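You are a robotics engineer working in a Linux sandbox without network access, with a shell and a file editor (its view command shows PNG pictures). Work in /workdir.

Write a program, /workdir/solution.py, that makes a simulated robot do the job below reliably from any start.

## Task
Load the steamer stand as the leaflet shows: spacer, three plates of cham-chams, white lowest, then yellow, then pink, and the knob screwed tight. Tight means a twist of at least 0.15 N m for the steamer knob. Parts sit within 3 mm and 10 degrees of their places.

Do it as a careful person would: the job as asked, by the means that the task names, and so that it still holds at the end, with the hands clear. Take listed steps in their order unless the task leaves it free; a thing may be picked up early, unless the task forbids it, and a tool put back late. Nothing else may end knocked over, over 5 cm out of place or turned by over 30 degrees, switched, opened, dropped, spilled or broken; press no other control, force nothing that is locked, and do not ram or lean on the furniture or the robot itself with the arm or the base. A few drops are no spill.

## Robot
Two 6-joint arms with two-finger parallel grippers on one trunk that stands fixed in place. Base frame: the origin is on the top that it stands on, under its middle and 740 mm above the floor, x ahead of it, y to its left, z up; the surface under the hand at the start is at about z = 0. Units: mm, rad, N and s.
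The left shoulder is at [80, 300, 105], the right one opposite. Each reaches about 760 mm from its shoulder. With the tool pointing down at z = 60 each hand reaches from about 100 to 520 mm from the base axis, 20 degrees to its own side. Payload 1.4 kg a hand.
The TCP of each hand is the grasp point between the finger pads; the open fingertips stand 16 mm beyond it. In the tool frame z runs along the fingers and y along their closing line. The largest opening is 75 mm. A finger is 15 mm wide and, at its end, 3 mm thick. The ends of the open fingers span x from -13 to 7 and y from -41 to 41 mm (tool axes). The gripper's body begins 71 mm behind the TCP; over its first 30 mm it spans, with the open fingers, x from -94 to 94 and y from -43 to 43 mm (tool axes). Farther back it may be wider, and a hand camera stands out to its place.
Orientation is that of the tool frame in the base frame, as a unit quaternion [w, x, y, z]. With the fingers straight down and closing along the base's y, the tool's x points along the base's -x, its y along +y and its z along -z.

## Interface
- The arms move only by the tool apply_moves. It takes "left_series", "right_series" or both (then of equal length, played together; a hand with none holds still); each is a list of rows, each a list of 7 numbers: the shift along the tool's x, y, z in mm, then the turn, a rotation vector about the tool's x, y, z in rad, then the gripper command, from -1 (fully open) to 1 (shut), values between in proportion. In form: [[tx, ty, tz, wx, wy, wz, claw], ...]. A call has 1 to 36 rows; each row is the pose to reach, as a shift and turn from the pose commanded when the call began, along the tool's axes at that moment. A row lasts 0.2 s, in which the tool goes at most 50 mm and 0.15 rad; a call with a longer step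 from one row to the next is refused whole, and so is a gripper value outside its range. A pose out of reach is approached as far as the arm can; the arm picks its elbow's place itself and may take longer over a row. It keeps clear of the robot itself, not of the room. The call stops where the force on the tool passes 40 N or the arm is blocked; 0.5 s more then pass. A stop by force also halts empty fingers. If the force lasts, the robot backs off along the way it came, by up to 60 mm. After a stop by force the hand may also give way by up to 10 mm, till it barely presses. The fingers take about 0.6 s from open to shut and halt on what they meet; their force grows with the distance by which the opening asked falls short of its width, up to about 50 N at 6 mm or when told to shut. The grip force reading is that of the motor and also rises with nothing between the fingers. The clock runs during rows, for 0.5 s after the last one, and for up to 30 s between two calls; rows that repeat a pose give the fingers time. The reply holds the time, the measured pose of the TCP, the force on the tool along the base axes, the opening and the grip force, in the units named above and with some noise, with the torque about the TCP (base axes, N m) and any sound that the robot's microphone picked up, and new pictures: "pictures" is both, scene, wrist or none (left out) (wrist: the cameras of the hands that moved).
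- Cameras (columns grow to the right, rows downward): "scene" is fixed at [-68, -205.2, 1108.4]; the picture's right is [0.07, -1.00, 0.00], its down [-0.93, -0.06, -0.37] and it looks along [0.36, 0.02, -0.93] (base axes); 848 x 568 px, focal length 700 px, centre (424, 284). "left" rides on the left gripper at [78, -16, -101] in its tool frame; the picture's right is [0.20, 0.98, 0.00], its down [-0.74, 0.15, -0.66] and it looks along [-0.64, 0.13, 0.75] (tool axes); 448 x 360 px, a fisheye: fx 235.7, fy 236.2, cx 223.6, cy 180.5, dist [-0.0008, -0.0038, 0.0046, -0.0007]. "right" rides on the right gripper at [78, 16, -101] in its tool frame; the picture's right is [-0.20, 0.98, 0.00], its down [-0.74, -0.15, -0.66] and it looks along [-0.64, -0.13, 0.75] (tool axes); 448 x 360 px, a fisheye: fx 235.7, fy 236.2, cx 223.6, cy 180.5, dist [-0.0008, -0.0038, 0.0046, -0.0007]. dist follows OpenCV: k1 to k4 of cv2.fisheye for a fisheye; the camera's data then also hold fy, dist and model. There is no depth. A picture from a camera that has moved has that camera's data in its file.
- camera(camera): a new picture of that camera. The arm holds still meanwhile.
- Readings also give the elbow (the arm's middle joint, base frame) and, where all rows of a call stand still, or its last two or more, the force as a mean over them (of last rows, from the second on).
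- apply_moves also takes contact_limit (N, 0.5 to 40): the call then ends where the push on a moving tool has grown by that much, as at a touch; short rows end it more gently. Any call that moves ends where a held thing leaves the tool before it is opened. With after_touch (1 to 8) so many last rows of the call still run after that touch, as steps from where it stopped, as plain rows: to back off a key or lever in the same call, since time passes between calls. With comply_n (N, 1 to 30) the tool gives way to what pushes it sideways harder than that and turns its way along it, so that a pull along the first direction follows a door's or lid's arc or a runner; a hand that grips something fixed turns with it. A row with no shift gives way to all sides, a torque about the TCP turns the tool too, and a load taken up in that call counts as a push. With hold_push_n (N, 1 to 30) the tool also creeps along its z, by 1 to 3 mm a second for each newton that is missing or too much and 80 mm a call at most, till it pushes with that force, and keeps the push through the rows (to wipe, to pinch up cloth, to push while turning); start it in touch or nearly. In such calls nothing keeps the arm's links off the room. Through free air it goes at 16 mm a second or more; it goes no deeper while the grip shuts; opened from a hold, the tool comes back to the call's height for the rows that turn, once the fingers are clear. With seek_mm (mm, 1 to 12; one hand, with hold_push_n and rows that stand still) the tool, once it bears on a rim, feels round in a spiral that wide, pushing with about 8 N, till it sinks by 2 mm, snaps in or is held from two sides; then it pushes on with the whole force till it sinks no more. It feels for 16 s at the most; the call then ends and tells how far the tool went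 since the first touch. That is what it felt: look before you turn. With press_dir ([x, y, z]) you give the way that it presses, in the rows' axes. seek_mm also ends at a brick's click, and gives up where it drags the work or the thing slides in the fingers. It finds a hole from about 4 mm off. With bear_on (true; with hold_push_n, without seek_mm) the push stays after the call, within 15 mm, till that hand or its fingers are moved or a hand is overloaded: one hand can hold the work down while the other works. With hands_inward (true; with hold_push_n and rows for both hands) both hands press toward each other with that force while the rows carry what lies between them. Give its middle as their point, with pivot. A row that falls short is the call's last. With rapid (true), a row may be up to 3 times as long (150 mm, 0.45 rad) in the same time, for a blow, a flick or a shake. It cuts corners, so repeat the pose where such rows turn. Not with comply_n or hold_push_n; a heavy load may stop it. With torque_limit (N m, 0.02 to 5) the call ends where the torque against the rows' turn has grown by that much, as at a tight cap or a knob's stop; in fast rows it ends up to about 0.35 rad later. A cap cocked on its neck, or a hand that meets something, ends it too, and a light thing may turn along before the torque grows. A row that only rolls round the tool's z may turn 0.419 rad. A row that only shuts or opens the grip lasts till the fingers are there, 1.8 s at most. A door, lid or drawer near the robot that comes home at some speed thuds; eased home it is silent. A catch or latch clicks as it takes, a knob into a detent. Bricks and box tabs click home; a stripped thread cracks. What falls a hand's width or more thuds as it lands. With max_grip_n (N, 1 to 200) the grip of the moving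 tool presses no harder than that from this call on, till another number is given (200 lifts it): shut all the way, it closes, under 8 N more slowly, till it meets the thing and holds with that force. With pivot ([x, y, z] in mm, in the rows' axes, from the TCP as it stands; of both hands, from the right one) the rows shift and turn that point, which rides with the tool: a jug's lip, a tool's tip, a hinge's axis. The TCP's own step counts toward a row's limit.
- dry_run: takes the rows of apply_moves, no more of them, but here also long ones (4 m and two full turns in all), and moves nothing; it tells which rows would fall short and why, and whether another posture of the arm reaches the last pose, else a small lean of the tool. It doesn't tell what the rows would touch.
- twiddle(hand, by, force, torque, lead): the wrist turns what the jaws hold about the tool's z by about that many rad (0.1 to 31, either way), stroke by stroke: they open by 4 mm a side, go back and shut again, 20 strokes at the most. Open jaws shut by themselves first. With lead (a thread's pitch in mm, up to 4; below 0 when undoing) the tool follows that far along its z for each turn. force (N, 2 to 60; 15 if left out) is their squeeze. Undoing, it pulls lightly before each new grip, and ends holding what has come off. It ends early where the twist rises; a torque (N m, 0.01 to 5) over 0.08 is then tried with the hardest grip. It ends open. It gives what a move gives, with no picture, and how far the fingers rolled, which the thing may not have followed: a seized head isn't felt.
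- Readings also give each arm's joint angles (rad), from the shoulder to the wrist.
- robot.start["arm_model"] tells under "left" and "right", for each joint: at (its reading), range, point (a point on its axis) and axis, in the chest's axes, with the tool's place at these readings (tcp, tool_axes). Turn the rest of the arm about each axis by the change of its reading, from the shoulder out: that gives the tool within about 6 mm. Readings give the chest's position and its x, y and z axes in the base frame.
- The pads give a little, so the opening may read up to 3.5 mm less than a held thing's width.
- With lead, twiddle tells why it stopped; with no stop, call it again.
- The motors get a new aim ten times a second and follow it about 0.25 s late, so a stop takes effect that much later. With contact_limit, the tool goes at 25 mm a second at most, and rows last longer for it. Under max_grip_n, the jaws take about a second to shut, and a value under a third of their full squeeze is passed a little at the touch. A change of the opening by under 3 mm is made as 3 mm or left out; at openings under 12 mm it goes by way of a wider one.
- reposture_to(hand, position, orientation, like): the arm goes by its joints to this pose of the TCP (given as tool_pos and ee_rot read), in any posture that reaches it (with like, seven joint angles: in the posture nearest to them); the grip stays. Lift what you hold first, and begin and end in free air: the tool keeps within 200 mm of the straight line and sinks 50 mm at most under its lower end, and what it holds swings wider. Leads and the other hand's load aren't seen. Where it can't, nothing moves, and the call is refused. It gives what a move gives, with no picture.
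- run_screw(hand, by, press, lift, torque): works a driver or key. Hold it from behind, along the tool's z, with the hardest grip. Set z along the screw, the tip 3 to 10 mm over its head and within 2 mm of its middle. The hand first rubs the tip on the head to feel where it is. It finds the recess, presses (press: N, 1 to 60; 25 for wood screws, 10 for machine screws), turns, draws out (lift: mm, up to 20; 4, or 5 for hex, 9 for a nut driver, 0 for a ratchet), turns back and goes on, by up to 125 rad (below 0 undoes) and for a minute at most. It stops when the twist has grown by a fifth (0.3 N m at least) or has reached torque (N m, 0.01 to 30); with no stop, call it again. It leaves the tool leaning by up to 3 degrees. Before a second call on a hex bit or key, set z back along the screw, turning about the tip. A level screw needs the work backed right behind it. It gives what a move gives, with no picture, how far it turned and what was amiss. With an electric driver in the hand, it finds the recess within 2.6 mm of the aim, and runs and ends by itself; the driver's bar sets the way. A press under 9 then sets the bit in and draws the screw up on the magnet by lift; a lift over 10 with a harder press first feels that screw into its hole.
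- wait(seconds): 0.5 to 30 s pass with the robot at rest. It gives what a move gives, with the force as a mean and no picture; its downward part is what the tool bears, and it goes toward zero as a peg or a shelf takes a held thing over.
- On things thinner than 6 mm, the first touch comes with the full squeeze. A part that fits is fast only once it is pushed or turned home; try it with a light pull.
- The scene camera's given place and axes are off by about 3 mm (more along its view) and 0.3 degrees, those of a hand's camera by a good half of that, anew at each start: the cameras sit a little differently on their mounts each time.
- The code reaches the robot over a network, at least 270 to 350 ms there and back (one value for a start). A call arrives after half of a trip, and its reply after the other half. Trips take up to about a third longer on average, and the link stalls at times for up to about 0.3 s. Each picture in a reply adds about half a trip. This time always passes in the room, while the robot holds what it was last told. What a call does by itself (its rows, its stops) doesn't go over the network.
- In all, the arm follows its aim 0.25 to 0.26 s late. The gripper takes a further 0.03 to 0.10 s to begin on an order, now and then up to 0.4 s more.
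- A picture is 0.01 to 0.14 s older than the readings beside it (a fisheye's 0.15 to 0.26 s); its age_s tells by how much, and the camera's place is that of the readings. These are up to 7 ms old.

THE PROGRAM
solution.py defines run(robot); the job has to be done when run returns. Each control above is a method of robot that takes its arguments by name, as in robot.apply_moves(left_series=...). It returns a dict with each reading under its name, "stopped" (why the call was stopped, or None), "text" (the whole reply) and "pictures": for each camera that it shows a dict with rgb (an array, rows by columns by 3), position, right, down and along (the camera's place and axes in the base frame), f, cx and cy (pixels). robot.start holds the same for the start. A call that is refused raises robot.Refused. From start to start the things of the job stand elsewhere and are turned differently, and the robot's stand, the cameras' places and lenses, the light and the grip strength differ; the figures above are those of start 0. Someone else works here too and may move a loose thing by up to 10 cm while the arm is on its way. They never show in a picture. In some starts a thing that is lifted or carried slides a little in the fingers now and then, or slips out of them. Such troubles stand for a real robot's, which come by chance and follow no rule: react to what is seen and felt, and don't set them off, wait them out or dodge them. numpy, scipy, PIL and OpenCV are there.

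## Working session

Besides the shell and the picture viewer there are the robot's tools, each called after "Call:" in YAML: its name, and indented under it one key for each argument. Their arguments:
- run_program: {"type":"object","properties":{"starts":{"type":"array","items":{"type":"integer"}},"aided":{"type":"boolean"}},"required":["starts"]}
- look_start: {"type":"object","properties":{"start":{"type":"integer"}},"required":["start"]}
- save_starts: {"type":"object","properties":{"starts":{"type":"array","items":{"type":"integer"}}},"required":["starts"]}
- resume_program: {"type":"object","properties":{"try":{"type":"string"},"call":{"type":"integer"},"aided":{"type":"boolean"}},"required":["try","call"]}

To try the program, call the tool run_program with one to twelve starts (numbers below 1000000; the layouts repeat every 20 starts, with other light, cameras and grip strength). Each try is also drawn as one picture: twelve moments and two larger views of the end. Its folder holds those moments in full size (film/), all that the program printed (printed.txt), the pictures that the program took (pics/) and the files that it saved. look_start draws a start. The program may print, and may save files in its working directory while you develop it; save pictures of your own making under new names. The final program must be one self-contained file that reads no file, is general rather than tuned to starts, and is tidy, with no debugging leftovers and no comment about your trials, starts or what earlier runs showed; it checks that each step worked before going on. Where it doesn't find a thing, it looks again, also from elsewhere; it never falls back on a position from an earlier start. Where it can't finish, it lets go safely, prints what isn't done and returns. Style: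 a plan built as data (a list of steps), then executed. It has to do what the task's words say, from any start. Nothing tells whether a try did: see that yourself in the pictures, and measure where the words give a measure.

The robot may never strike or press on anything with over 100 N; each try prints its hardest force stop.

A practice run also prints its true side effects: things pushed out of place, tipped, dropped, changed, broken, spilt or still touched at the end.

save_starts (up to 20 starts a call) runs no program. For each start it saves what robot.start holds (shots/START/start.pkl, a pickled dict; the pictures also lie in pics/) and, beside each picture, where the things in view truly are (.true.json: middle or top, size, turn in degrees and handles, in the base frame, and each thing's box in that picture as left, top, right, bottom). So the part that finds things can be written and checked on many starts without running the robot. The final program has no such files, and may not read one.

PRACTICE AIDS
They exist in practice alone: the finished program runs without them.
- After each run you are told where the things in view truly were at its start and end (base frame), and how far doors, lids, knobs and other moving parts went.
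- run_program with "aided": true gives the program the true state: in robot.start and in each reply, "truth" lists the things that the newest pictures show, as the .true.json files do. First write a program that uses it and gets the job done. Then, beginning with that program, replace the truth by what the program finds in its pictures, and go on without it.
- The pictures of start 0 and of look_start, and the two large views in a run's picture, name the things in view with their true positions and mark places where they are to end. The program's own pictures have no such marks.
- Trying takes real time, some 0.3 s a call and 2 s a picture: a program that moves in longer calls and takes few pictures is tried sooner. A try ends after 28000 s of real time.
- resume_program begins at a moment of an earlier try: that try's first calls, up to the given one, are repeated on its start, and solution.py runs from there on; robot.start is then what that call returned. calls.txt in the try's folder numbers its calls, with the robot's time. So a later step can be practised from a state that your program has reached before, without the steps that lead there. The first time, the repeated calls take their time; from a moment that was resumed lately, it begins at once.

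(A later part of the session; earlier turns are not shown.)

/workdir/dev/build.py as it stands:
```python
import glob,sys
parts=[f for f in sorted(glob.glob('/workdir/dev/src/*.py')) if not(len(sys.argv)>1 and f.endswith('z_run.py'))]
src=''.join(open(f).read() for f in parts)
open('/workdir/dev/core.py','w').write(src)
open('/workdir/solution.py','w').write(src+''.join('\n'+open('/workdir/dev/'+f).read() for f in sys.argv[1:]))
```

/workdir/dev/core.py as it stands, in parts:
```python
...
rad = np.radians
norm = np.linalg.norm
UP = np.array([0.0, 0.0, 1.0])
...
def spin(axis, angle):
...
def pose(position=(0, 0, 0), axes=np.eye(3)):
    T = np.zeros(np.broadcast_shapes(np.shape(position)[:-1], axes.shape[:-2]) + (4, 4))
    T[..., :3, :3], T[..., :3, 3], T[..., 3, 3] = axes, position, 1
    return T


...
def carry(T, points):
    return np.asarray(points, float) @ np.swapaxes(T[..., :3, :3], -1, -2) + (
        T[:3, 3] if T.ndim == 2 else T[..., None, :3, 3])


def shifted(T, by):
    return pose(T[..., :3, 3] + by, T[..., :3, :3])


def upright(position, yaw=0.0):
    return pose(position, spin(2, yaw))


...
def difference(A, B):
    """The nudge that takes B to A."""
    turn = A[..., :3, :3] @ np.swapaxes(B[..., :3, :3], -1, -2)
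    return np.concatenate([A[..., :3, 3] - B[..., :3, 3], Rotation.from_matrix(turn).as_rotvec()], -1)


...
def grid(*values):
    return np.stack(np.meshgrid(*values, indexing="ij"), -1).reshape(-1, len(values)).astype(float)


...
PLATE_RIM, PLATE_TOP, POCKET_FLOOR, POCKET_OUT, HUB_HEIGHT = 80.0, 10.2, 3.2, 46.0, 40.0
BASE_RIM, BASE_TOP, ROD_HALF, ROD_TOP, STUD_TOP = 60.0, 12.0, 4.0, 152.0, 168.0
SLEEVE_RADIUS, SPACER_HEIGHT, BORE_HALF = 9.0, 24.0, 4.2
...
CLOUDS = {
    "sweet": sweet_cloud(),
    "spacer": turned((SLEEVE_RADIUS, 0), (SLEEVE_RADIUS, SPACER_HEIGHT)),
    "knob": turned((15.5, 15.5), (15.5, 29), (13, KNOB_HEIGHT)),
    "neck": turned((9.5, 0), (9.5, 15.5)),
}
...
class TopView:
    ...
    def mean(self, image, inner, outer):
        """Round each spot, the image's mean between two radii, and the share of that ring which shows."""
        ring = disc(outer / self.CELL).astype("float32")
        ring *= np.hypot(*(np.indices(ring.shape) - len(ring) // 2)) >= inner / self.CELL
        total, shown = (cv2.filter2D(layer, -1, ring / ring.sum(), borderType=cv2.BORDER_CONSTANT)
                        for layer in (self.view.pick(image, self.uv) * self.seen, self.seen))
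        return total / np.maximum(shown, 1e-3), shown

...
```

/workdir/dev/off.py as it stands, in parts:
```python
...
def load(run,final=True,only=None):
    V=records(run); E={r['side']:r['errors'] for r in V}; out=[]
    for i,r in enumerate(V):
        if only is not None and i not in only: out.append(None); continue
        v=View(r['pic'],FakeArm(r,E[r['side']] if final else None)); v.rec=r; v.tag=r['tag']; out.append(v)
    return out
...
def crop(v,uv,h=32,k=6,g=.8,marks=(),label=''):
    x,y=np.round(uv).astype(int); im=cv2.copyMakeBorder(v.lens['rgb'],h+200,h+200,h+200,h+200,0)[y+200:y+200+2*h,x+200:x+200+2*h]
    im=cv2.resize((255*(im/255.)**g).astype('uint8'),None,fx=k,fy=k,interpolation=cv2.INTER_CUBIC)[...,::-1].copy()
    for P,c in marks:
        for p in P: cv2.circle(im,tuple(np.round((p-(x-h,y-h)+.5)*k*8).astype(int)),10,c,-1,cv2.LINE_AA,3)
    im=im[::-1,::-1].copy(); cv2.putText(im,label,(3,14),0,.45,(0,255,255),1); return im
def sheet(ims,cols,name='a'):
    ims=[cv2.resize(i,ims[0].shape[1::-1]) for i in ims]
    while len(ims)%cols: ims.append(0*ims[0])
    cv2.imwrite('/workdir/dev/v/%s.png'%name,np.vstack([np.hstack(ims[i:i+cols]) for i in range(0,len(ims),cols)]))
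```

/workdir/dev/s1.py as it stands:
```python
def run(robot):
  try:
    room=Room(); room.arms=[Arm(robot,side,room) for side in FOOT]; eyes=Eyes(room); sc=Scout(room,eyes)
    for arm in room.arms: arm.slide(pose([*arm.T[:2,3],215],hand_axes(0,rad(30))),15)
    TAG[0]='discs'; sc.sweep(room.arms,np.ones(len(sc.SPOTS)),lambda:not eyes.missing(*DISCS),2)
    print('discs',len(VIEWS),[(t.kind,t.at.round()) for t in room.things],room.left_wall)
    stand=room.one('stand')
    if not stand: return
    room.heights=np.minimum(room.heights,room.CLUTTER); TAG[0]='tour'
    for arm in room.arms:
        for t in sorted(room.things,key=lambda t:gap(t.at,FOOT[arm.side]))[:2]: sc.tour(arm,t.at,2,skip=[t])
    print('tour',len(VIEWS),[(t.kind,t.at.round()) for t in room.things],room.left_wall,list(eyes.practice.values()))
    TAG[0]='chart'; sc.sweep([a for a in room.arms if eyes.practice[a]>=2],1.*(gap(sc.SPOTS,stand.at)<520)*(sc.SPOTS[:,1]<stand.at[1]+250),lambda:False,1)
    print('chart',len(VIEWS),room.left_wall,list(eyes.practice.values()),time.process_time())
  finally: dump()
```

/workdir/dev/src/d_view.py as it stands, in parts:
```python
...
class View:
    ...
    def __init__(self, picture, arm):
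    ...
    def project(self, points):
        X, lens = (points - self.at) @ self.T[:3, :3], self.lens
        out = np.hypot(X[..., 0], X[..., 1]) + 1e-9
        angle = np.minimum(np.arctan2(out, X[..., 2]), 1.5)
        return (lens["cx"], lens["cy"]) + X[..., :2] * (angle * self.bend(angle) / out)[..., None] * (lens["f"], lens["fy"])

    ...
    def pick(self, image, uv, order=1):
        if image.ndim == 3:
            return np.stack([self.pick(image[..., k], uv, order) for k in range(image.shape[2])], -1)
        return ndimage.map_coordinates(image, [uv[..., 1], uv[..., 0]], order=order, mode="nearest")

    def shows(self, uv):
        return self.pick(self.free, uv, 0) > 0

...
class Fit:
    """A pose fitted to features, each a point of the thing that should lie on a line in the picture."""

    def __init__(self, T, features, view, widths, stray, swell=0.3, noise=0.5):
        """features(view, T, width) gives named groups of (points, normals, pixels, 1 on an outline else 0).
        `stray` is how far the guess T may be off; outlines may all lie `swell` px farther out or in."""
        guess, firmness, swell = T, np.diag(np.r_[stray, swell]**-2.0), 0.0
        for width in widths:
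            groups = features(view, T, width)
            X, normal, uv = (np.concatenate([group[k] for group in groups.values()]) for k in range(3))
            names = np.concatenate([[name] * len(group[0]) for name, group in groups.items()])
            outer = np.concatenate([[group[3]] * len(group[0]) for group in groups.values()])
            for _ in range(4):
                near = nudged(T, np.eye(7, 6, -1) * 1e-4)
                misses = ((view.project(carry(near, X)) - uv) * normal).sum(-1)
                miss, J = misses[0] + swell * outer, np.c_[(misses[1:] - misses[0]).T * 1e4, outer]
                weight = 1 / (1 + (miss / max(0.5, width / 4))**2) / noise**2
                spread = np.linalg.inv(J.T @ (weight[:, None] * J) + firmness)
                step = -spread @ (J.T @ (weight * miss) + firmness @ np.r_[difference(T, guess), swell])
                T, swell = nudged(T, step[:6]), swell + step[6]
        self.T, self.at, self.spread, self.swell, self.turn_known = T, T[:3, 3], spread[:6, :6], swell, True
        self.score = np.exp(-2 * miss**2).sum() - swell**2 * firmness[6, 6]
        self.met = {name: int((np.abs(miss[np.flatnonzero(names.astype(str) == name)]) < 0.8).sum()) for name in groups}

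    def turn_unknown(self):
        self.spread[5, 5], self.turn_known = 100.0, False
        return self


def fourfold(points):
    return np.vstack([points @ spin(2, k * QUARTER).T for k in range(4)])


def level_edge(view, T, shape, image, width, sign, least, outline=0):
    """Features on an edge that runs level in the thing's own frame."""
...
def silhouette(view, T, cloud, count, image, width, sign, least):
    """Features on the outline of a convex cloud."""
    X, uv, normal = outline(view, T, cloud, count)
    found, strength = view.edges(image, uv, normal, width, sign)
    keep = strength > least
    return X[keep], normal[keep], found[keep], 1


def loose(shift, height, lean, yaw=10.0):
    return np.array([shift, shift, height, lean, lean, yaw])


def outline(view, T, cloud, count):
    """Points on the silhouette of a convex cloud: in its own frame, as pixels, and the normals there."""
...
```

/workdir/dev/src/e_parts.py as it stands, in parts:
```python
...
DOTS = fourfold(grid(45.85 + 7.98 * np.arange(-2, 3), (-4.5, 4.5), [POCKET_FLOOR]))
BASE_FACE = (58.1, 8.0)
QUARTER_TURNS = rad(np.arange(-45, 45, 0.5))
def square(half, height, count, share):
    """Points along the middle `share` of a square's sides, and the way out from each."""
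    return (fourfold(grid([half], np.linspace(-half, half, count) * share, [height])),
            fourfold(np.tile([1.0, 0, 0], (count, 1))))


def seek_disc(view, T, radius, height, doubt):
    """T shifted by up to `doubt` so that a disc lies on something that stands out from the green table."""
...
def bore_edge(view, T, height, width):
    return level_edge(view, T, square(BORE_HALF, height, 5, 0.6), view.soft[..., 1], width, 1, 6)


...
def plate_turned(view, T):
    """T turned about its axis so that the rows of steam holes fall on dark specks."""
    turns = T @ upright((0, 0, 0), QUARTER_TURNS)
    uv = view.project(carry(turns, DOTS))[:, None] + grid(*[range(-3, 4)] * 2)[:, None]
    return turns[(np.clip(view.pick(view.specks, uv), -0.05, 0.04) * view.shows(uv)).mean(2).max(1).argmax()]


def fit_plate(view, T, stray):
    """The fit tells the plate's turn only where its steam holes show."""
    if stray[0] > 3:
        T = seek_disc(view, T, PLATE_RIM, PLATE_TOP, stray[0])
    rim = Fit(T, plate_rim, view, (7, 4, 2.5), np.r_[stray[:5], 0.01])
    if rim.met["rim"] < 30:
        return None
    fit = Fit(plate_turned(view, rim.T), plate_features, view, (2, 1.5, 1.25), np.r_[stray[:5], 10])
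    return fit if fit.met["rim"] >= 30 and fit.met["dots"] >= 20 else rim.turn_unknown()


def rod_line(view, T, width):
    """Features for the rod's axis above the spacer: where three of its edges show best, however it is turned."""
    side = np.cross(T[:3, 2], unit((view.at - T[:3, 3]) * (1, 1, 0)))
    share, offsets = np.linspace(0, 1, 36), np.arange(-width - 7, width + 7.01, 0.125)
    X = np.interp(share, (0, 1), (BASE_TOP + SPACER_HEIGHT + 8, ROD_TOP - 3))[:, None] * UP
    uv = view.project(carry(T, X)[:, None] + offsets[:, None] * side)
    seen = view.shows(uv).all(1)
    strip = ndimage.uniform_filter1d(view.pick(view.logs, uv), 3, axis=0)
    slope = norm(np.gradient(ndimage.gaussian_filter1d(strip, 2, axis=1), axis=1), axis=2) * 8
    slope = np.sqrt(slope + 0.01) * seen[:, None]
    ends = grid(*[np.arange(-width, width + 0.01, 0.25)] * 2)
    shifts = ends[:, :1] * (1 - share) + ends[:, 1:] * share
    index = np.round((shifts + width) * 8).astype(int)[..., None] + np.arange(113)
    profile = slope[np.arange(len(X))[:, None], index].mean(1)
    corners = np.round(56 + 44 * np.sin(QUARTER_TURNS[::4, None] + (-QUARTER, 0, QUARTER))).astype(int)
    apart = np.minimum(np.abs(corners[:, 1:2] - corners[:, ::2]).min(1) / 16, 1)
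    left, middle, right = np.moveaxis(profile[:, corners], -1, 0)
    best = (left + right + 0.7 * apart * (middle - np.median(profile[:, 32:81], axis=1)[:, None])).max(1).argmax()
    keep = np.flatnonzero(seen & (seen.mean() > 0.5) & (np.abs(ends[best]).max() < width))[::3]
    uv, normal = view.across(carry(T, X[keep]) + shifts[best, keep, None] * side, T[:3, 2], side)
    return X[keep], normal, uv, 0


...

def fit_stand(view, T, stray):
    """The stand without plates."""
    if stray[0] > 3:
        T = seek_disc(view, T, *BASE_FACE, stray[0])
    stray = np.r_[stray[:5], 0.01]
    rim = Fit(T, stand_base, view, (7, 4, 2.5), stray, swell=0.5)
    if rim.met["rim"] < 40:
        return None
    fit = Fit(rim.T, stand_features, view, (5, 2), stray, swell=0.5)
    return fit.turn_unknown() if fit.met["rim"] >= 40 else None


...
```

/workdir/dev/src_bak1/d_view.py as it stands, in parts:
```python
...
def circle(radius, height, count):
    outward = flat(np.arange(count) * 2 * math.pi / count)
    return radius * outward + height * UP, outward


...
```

```bash
cd /workdir/dev; python3 - <<'E'
p='src/d_view.py'; s=open(p).read()
s=s.replace('''    def __init__(self, T, features, view, widths, stray, swell=0.3, noise=0.5):
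        """features(view, T, width) gives named groups of (points, normals, pixels, 1 on an outline else 0).
        `stray` is how far the guess T may be off; outlines may all lie `swell` px farther out or in."""
        guess, firmness, swell = T, np.diag(np.r_[stray, swell]**-2.0), 0.0
''','''    def __init__(self, T, features, view, widths, guess, stray, swell=0.3, noise=0.5):
        """features(view, T, width) gives named groups of (points, normals, pixels, 1 on an outline else 0).
        The fit starts at T. `stray` is how far the guess may be off, `swell` how far outlines may (px)."""
        firmness, swell = np.diag(np.r_[stray, swell]**-2.0), 0.0
''')
s=s.replace("step = -spread @ (J.T @ (weight * miss) + firmness @ np.r_[difference(T, guess), swell])","step = -spread @ (J.T @ (weight * miss) + firmness @ np.r_[off_guess(T, guess), swell])")
s=s.replace('''def fourfold(''','''def off_guess(T, guess):
    """The shift and lean of T from the guess; its turn about its own axis is left to the features."""
    return np.r_[T[:3, 3] - guess[:3, 3], np.cross(guess[:3, 2], T[:3, 2])]


def fourfold(''')
open(p,'w').write(s)

p='src/e_parts.py'; s=open(p).read()
a=s.index("def fit_plate"); b=s.index("def rod_line")
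s=s[:a]+'''def fit_plate(view, guess, stray):
    """The fit tells the plate's turn only where its steam holes show."""
    T = seek_disc(view, guess, PLATE_RIM, PLATE_TOP, stray[0]) if stray[0] > 5 else guess
    rim = Fit(T, plate_rim, view, (9, 5, 2.5), guess, np.r_[stray[:5], 0.01])
    if rim.met["rim"] < 30:
        return None
    fit = Fit(plate_turned(view, rim.T), plate_features, view, (2, 1.5, 1.25), guess, np.r_[stray[:5], 1])
    uv = view.project(carry(fit.T, DOTS))
    depth = (view.pick(view.specks, uv) * view.shows(uv)).sum() / (view.shows(uv).sum() + 1)
    fit.plain = fit.met["dots"] >= 30 and depth > 0.05 and fit.met["rim"] >= 50
    return fit if fit.met["rim"] >= 30 and fit.met["dots"] >= 16 and depth > 0.035 else rim.turn_unknown()


'''+s[b:]
a=s.index("def fit_stand")
s=s[:a]+'''def fit_stand(view, guess, stray):
    """The stand without plates."""
    stray = np.r_[stray[:5], 0.01]
    rim = Fit(seek_disc(view, guess, *BASE_FACE, stray[0]), stand_base, view, (7, 4, 2.5), guess, stray, swell=0.5)
    if rim.met["rim"] < 45:
        return None
    fit = Fit(rim.T, stand_features, view, (5, 2), guess, stray, swell=0.5)
    rod = view.project(carry(fit.T, np.outer(np.linspace(50, ROD_TOP, 20), UP)))
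    fit.plain = fit.met["rim"] >= 75 and fit.met["rod"] >= 6 and view.pick(view.table, rod)[view.shows(rod)].mean() < 0.6
    return fit.turn_unknown() if fit.met["rim"] >= 45 else None


def sideways(view, T, doubt, step):
    """Shifts of up to `doubt` across the line of sight."""
    steps = step * np.arange(-(doubt // step), doubt // step + 1)
    return grid(steps, steps) @ np.linalg.svd((T[:3, 3] - view.at)[None])[2][1:]


def spacer_features(view, T, width):
    top = level_edge(view, T, circle(SLEEVE_RADIUS, SPACER_HEIGHT, 28), view.soft, width, 0, 4, 1)
    return {"top": top, "bore": bore_edge(view, T, SPACER_HEIGHT, width),
            "side": silhouette(view, T, CLOUDS["spacer"], 24, view.logs, width, 0, 0.04)}


def fit_spacer(view, guess, stray):
    """First the black square of its bore is sought, at every turn."""
    shifts = sideways(view, guess, min(1.5 * stray[:3].max(), 12), 0.7)
    tries = shifted(guess @ upright((0, 0, 0), QUARTER_TURNS[::20, None]), shifts).reshape(-1, 4, 4)
    inner, outer = (view.pick(view.logs[..., 1], view.project(carry(tries, square(half, SPACER_HEIGHT, 4, share)[0])))
                    for half, share in ((2.8, 0.9), (5.8, 0.75)))
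    T = tries[(np.quantile(outer, 0.3, axis=1) - inner.mean(1)).argmax()]
    fit = Fit(T, spacer_features, view, (2, 1.5, 1.5), guess, np.r_[stray[:5], 0.3])
    fit.plain = fit.met["bore"] >= 17 and fit.met["top"] >= 22
    return fit if fit.met["bore"] >= 10 and fit.met["bore"] + fit.met["top"] >= 22 else None


def knob_features(view, T, width):
    features = {}
    for part, other, count in (("knob", "neck", 40), ("neck", "knob", 24)):
        X, normal, found, _ = silhouette(view, T, CLOUDS[part], count, view.tints, width, 0, 0.03)
        _, uv, outward = outline(view, T, CLOUDS[other], 30)
        keep = ((view.project(carry(T, X))[:, None] - uv) * outward).sum(2).max(1) > 1
        features[part] = X[keep], normal[keep], found[keep], 1
    return features


def fit_knob(view, guess, stray):
    T = seek_outline(view, guess, "knob", 1.5 * stray[:3].max(), [0], view.table)
    fit = Fit(T, knob_features, view, (3, 2, 1.5), guess, np.r_[stray[:5], 0.01], swell=0.5)
    inner, around = (colours_at(view, fit.T, "knob", share) for share in (0.7, 2.2))
    fit.plain = fit.met["knob"] >= 22 and np.median(inner[:, 1]) < np.median(around[:, 1]) + 0.25
    return fit.turn_unknown() if fit.met["knob"] + fit.met["neck"] >= 16 else None


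def seek_outline(view, T, kind, doubt, turns, image):
    """T shifted by up to `doubt` and turned so that `image` rises outward all round the thing."""
    shifts, tries = sideways(view, T, doubt, norm(view.at - T[:3, 3]) / 130), []
    for turn in turns:
        turned_T = pose(T[:3, 3], spin(2, turn) @ T[:3, :3])
        X, _, normal = outline(view, turned_T, CLOUDS[kind], 28)
        uv = view.project(carry(turned_T, X) + shifts[:, None])
        step = view.pick(image, uv + 2 * normal) - view.pick(image, uv - 2 * normal)
        score = (np.tanh(step / 0.4) * view.shows(uv)).sum(1)
        tries.append((score.max(), shifted(turned_T, shifts[score.argmax()])))
    return max(tries, key=lambda scored: scored[0])[1]


def sweet_features(view, T, width):
    return {"outline": silhouette(view, T, CLOUDS["sweet"], 48, view.soft[..., 0], width, -1, 3)}


def fit_sweet(view, guess, stray):
    turns = rad(np.arange(-90, 90, 15) if stray[5] > 0.5 else (-12, 0, 12) if stray[5] > 0.25 else [0])
    T = seek_outline(view, guess, "sweet", 1.5 * stray[:3].max(), turns, -view.logs[..., 0])
    fit = Fit(T, sweet_features, view, (3, 2, 1.5), guess, stray)
    shown = view.shows(outline(view, fit.T, CLOUDS["sweet"], 48)[1]).sum()
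    fit.plain = fit.met["outline"] >= 35
    return fit if fit.met["outline"] >= max(14, 0.55 * shown) else None


def colours_at(view, T, kind, share):
    """The log colours along a thing's outline, shrunk or grown by that share."""
    uv = outline(view, T, CLOUDS[kind], 24)[1]
    return view.pick(view.logs, uv.mean(0) + share * (uv - uv.mean(0)))


def sweet_colour(view, T):
    red, green, blue = np.median(colours_at(view, T, "sweet", 0.55), axis=0)
    return "yellow" if green - blue > 0.2 else "pink" if red + blue - 2 * green > 0.2 else "white"


FITS = {"plate": fit_plate, "stand": fit_stand, "spacer": fit_spacer, "knob": fit_knob, "sweet": fit_sweet}
'''
open(p,'w').write(s)
p='src/d_view.py'; s=open(p).read()
s=s.replace('''        self.T, self.at, self.spread, self.swell, self.turn_known = T, T[:3, 3], spread[:6, :6], swell, True
''','''        self.T, self.at, self.spread, self.plain = T, T[:3, 3], spread[:6, :6], False
''').replace("        self.spread[5, 5], self.turn_known = 100.0, False","        self.spread[5, 5] = 100.0")
open(p,'w').write(s)
E
python3 build.py dbg.py s1.py
cat > t28.py <<'E'
exec(open('/workdir/dev/off.py').read())
V=load('009_start5'); W=load('013_start5'); ims=[]
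FE={'spacer':spacer_features,'knob':knob_features,'sweet':sweet_features}
def show(v,kind,T,stray,lab=''):
    t0=time.time(); f=FITS[kind](v,T,stray); dt=time.time()-t0
    if not f: im=crop(v,v.project(T[:3,3]+12*UP),56,2,.6,label=lab+' none',marks=[(np.argwhere(cv2.Canny(v.free*255,1,2))[::3,::-1],(0,255,0))]); ims.append(im); return
    F=FE[kind](v,f.T,1.5); X,n,uv=(np.vstack([F[k][i] for k in F]) for i in range(3))
    print(lab,kind,difference(f.T,T)*[1,1,1,57,57,57],f.met,f.plain,'%.2fs'%dt)
    ims.append(crop(v,v.project(f.at+12*UP),28 if norm(v.at-f.at)>150 else 56,4 if norm(v.at-f.at)>150 else 2,.6,marks=[(v.project(carry(f.T,X)),(0,0,255)),(uv,(255,255,0))],label=lab))
for i in (0,8): show(V[i],'spacer',upright([341,188,0]),loose(8,.5,.02),str(i))
for i in (9,10,11,12): show(V[i],'spacer',V[i].tool@V[i].rec['held'][2],loose(1,3,.05),str(i))
for i in (0,1): show(W[i],'knob',upright([473,135,0]),loose(8,.5,.02),'w%d'%i)
for i in (2,3,4,5): show(W[i],'knob',W[i].tool@W[i].rec['held'][2],loose(1,3,.05),'w%d'%i)
sheet([cv2.resize(i,(270,270)) for i in ims],6)
for i in (5,6,7,8,9,10,12,13,14,15):
    f=fit_stand(V[i],upright([362,64,0]),loose(9,9,.04)); print(i,f and (f.at,np.degrees(f.T[:2,2]),f.met,f.plain))
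for i,v in enumerate(V):
    if v.rec['held'] and v.rec['held'][0]=='plate':
        T=v.tool@v.rec['held'][2]; f=fit_plate(v,T,loose(4,4,.1)); print(i,v.tag,f and (difference(f.T,T)*[1,1,1,57,57,57],f.met))
E
python3 t28.py
```

```text
8 spacer [ -2.16   3.3    0.08   0.5    0.01 -34.97] {'top': 22, 'bore': 20, 'side': 19} True 0.05s
w0 knob [ 5.05 -3.82 -0.02 -0.46 -0.49  0.38] {'knob': 19, 'neck': 7} False 0.01s
w1 knob [ 5.16 -4.32 -0.15 -0.09  0.27  0.06] {'knob': 20, 'neck': 7} False 0.01s
5 (array([360.14,  68.21,   0.83]), array([-0.07, -0.15]), {'rim': 86, 'rod': 12}, np.True_)
6 (array([359.89,  67.19,  -0.15]), array([-0.24,  0.19]), {'rim': 65, 'rod': 12}, False)
7 (array([358.96,  67.95,   0.12]), array([-0.49,  0.39]), {'rim': 70, 'rod': 12}, False)
8 (array([356.76,  70.61,  -0.59]), array([-2.15,  1.47]), {'rim': 97, 'rod': 12}, np.True_)
9 (array([360.53,  68.17,  -0.57]), array([-0.37,  0.13]), {'rim': 120, 'rod': 12}, np.True_)
10 (array([358.61,  67.41,   0.66]), array([0.19, 0.63]), {'rim': 56, 'rod': 11}, False)
12 (array([359.98,  67.57,  -0.11]), array([-0.06,  0.41]), {'rim': 90, 'rod': 0}, False)
13 (array([359.1 ,  67.84,   0.33]), array([-0.24,  0.35]), {'rim': 62, 'rod': 12}, False)
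14 (array([359.28,  67.83,   0.53]), array([-0.12,  0.14]), {'rim': 118, 'rod': 10}, np.True_)
15 (array([359.77,  66.92,   1.  ]), array([1.04, 0.27]), {'rim': 117, 'rod': 8}, np.True_)
17 held_plate (array([ 1.12,  0.23,  0.31, -0.21, -0.39,  0.03]), {'rim': 92, 'dots': 40})
18 over_plate (array([ 0.01,  0.22,  0.23,  0.06, -0.06,  0.08]), {'rim': 86, 'dots': 42})
19 tip_plate (array([-0.02,  0.08,  0.02,  0.09,  0.  ,  0.  ]), {'rim': 90, 'dots': 59})
20 low_plate (array([ 0.01,  0.27,  0.27,  0.12, -0.08,  0.08]), {'rim': 91, 'dots': 40})
25 held_plate (array([ 1.16,  0.39,  0.12, -0.3 , -0.09,  0.2 ]), {'rim': 96, 'dots': 60})
26 over_plate (array([ 0.17,  0.25,  0.39,  0.13, -0.21,  0.16]), {'rim': 89, 'dots': 46})
27 tip_plate (array([ 0.1 ,  0.2 ,  0.21,  0.2 , -0.1 ,  0.1 ]), {'rim': 89, 'dots': 60})
28 low_plate (array([ 0.12,  0.28,  0.28,  0.14, -0.11,  0.14]), {'rim': 85, 'dots': 50})
33 held_plate (array([ 0.11,  0.62, -0.41, -0.06,  0.01,  0.03]), {'rim': 88, 'dots': 60})
34 over_plate (array([ 0.19, -0.09,  0.01,  0.21, -0.27,  0.22]), {'rim': 93, 'dots': 54})
35 tip_plate (array([ 0.22,  0.07,  0.2 ,  0.21, -0.23,  0.26]), {'rim': 86, 'dots': 44})
36 low_plate (array([ 0.18,  0.11,  0.17,  0.07, -0.35,  0.25]), {'rim': 82, 'dots': 50})
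```

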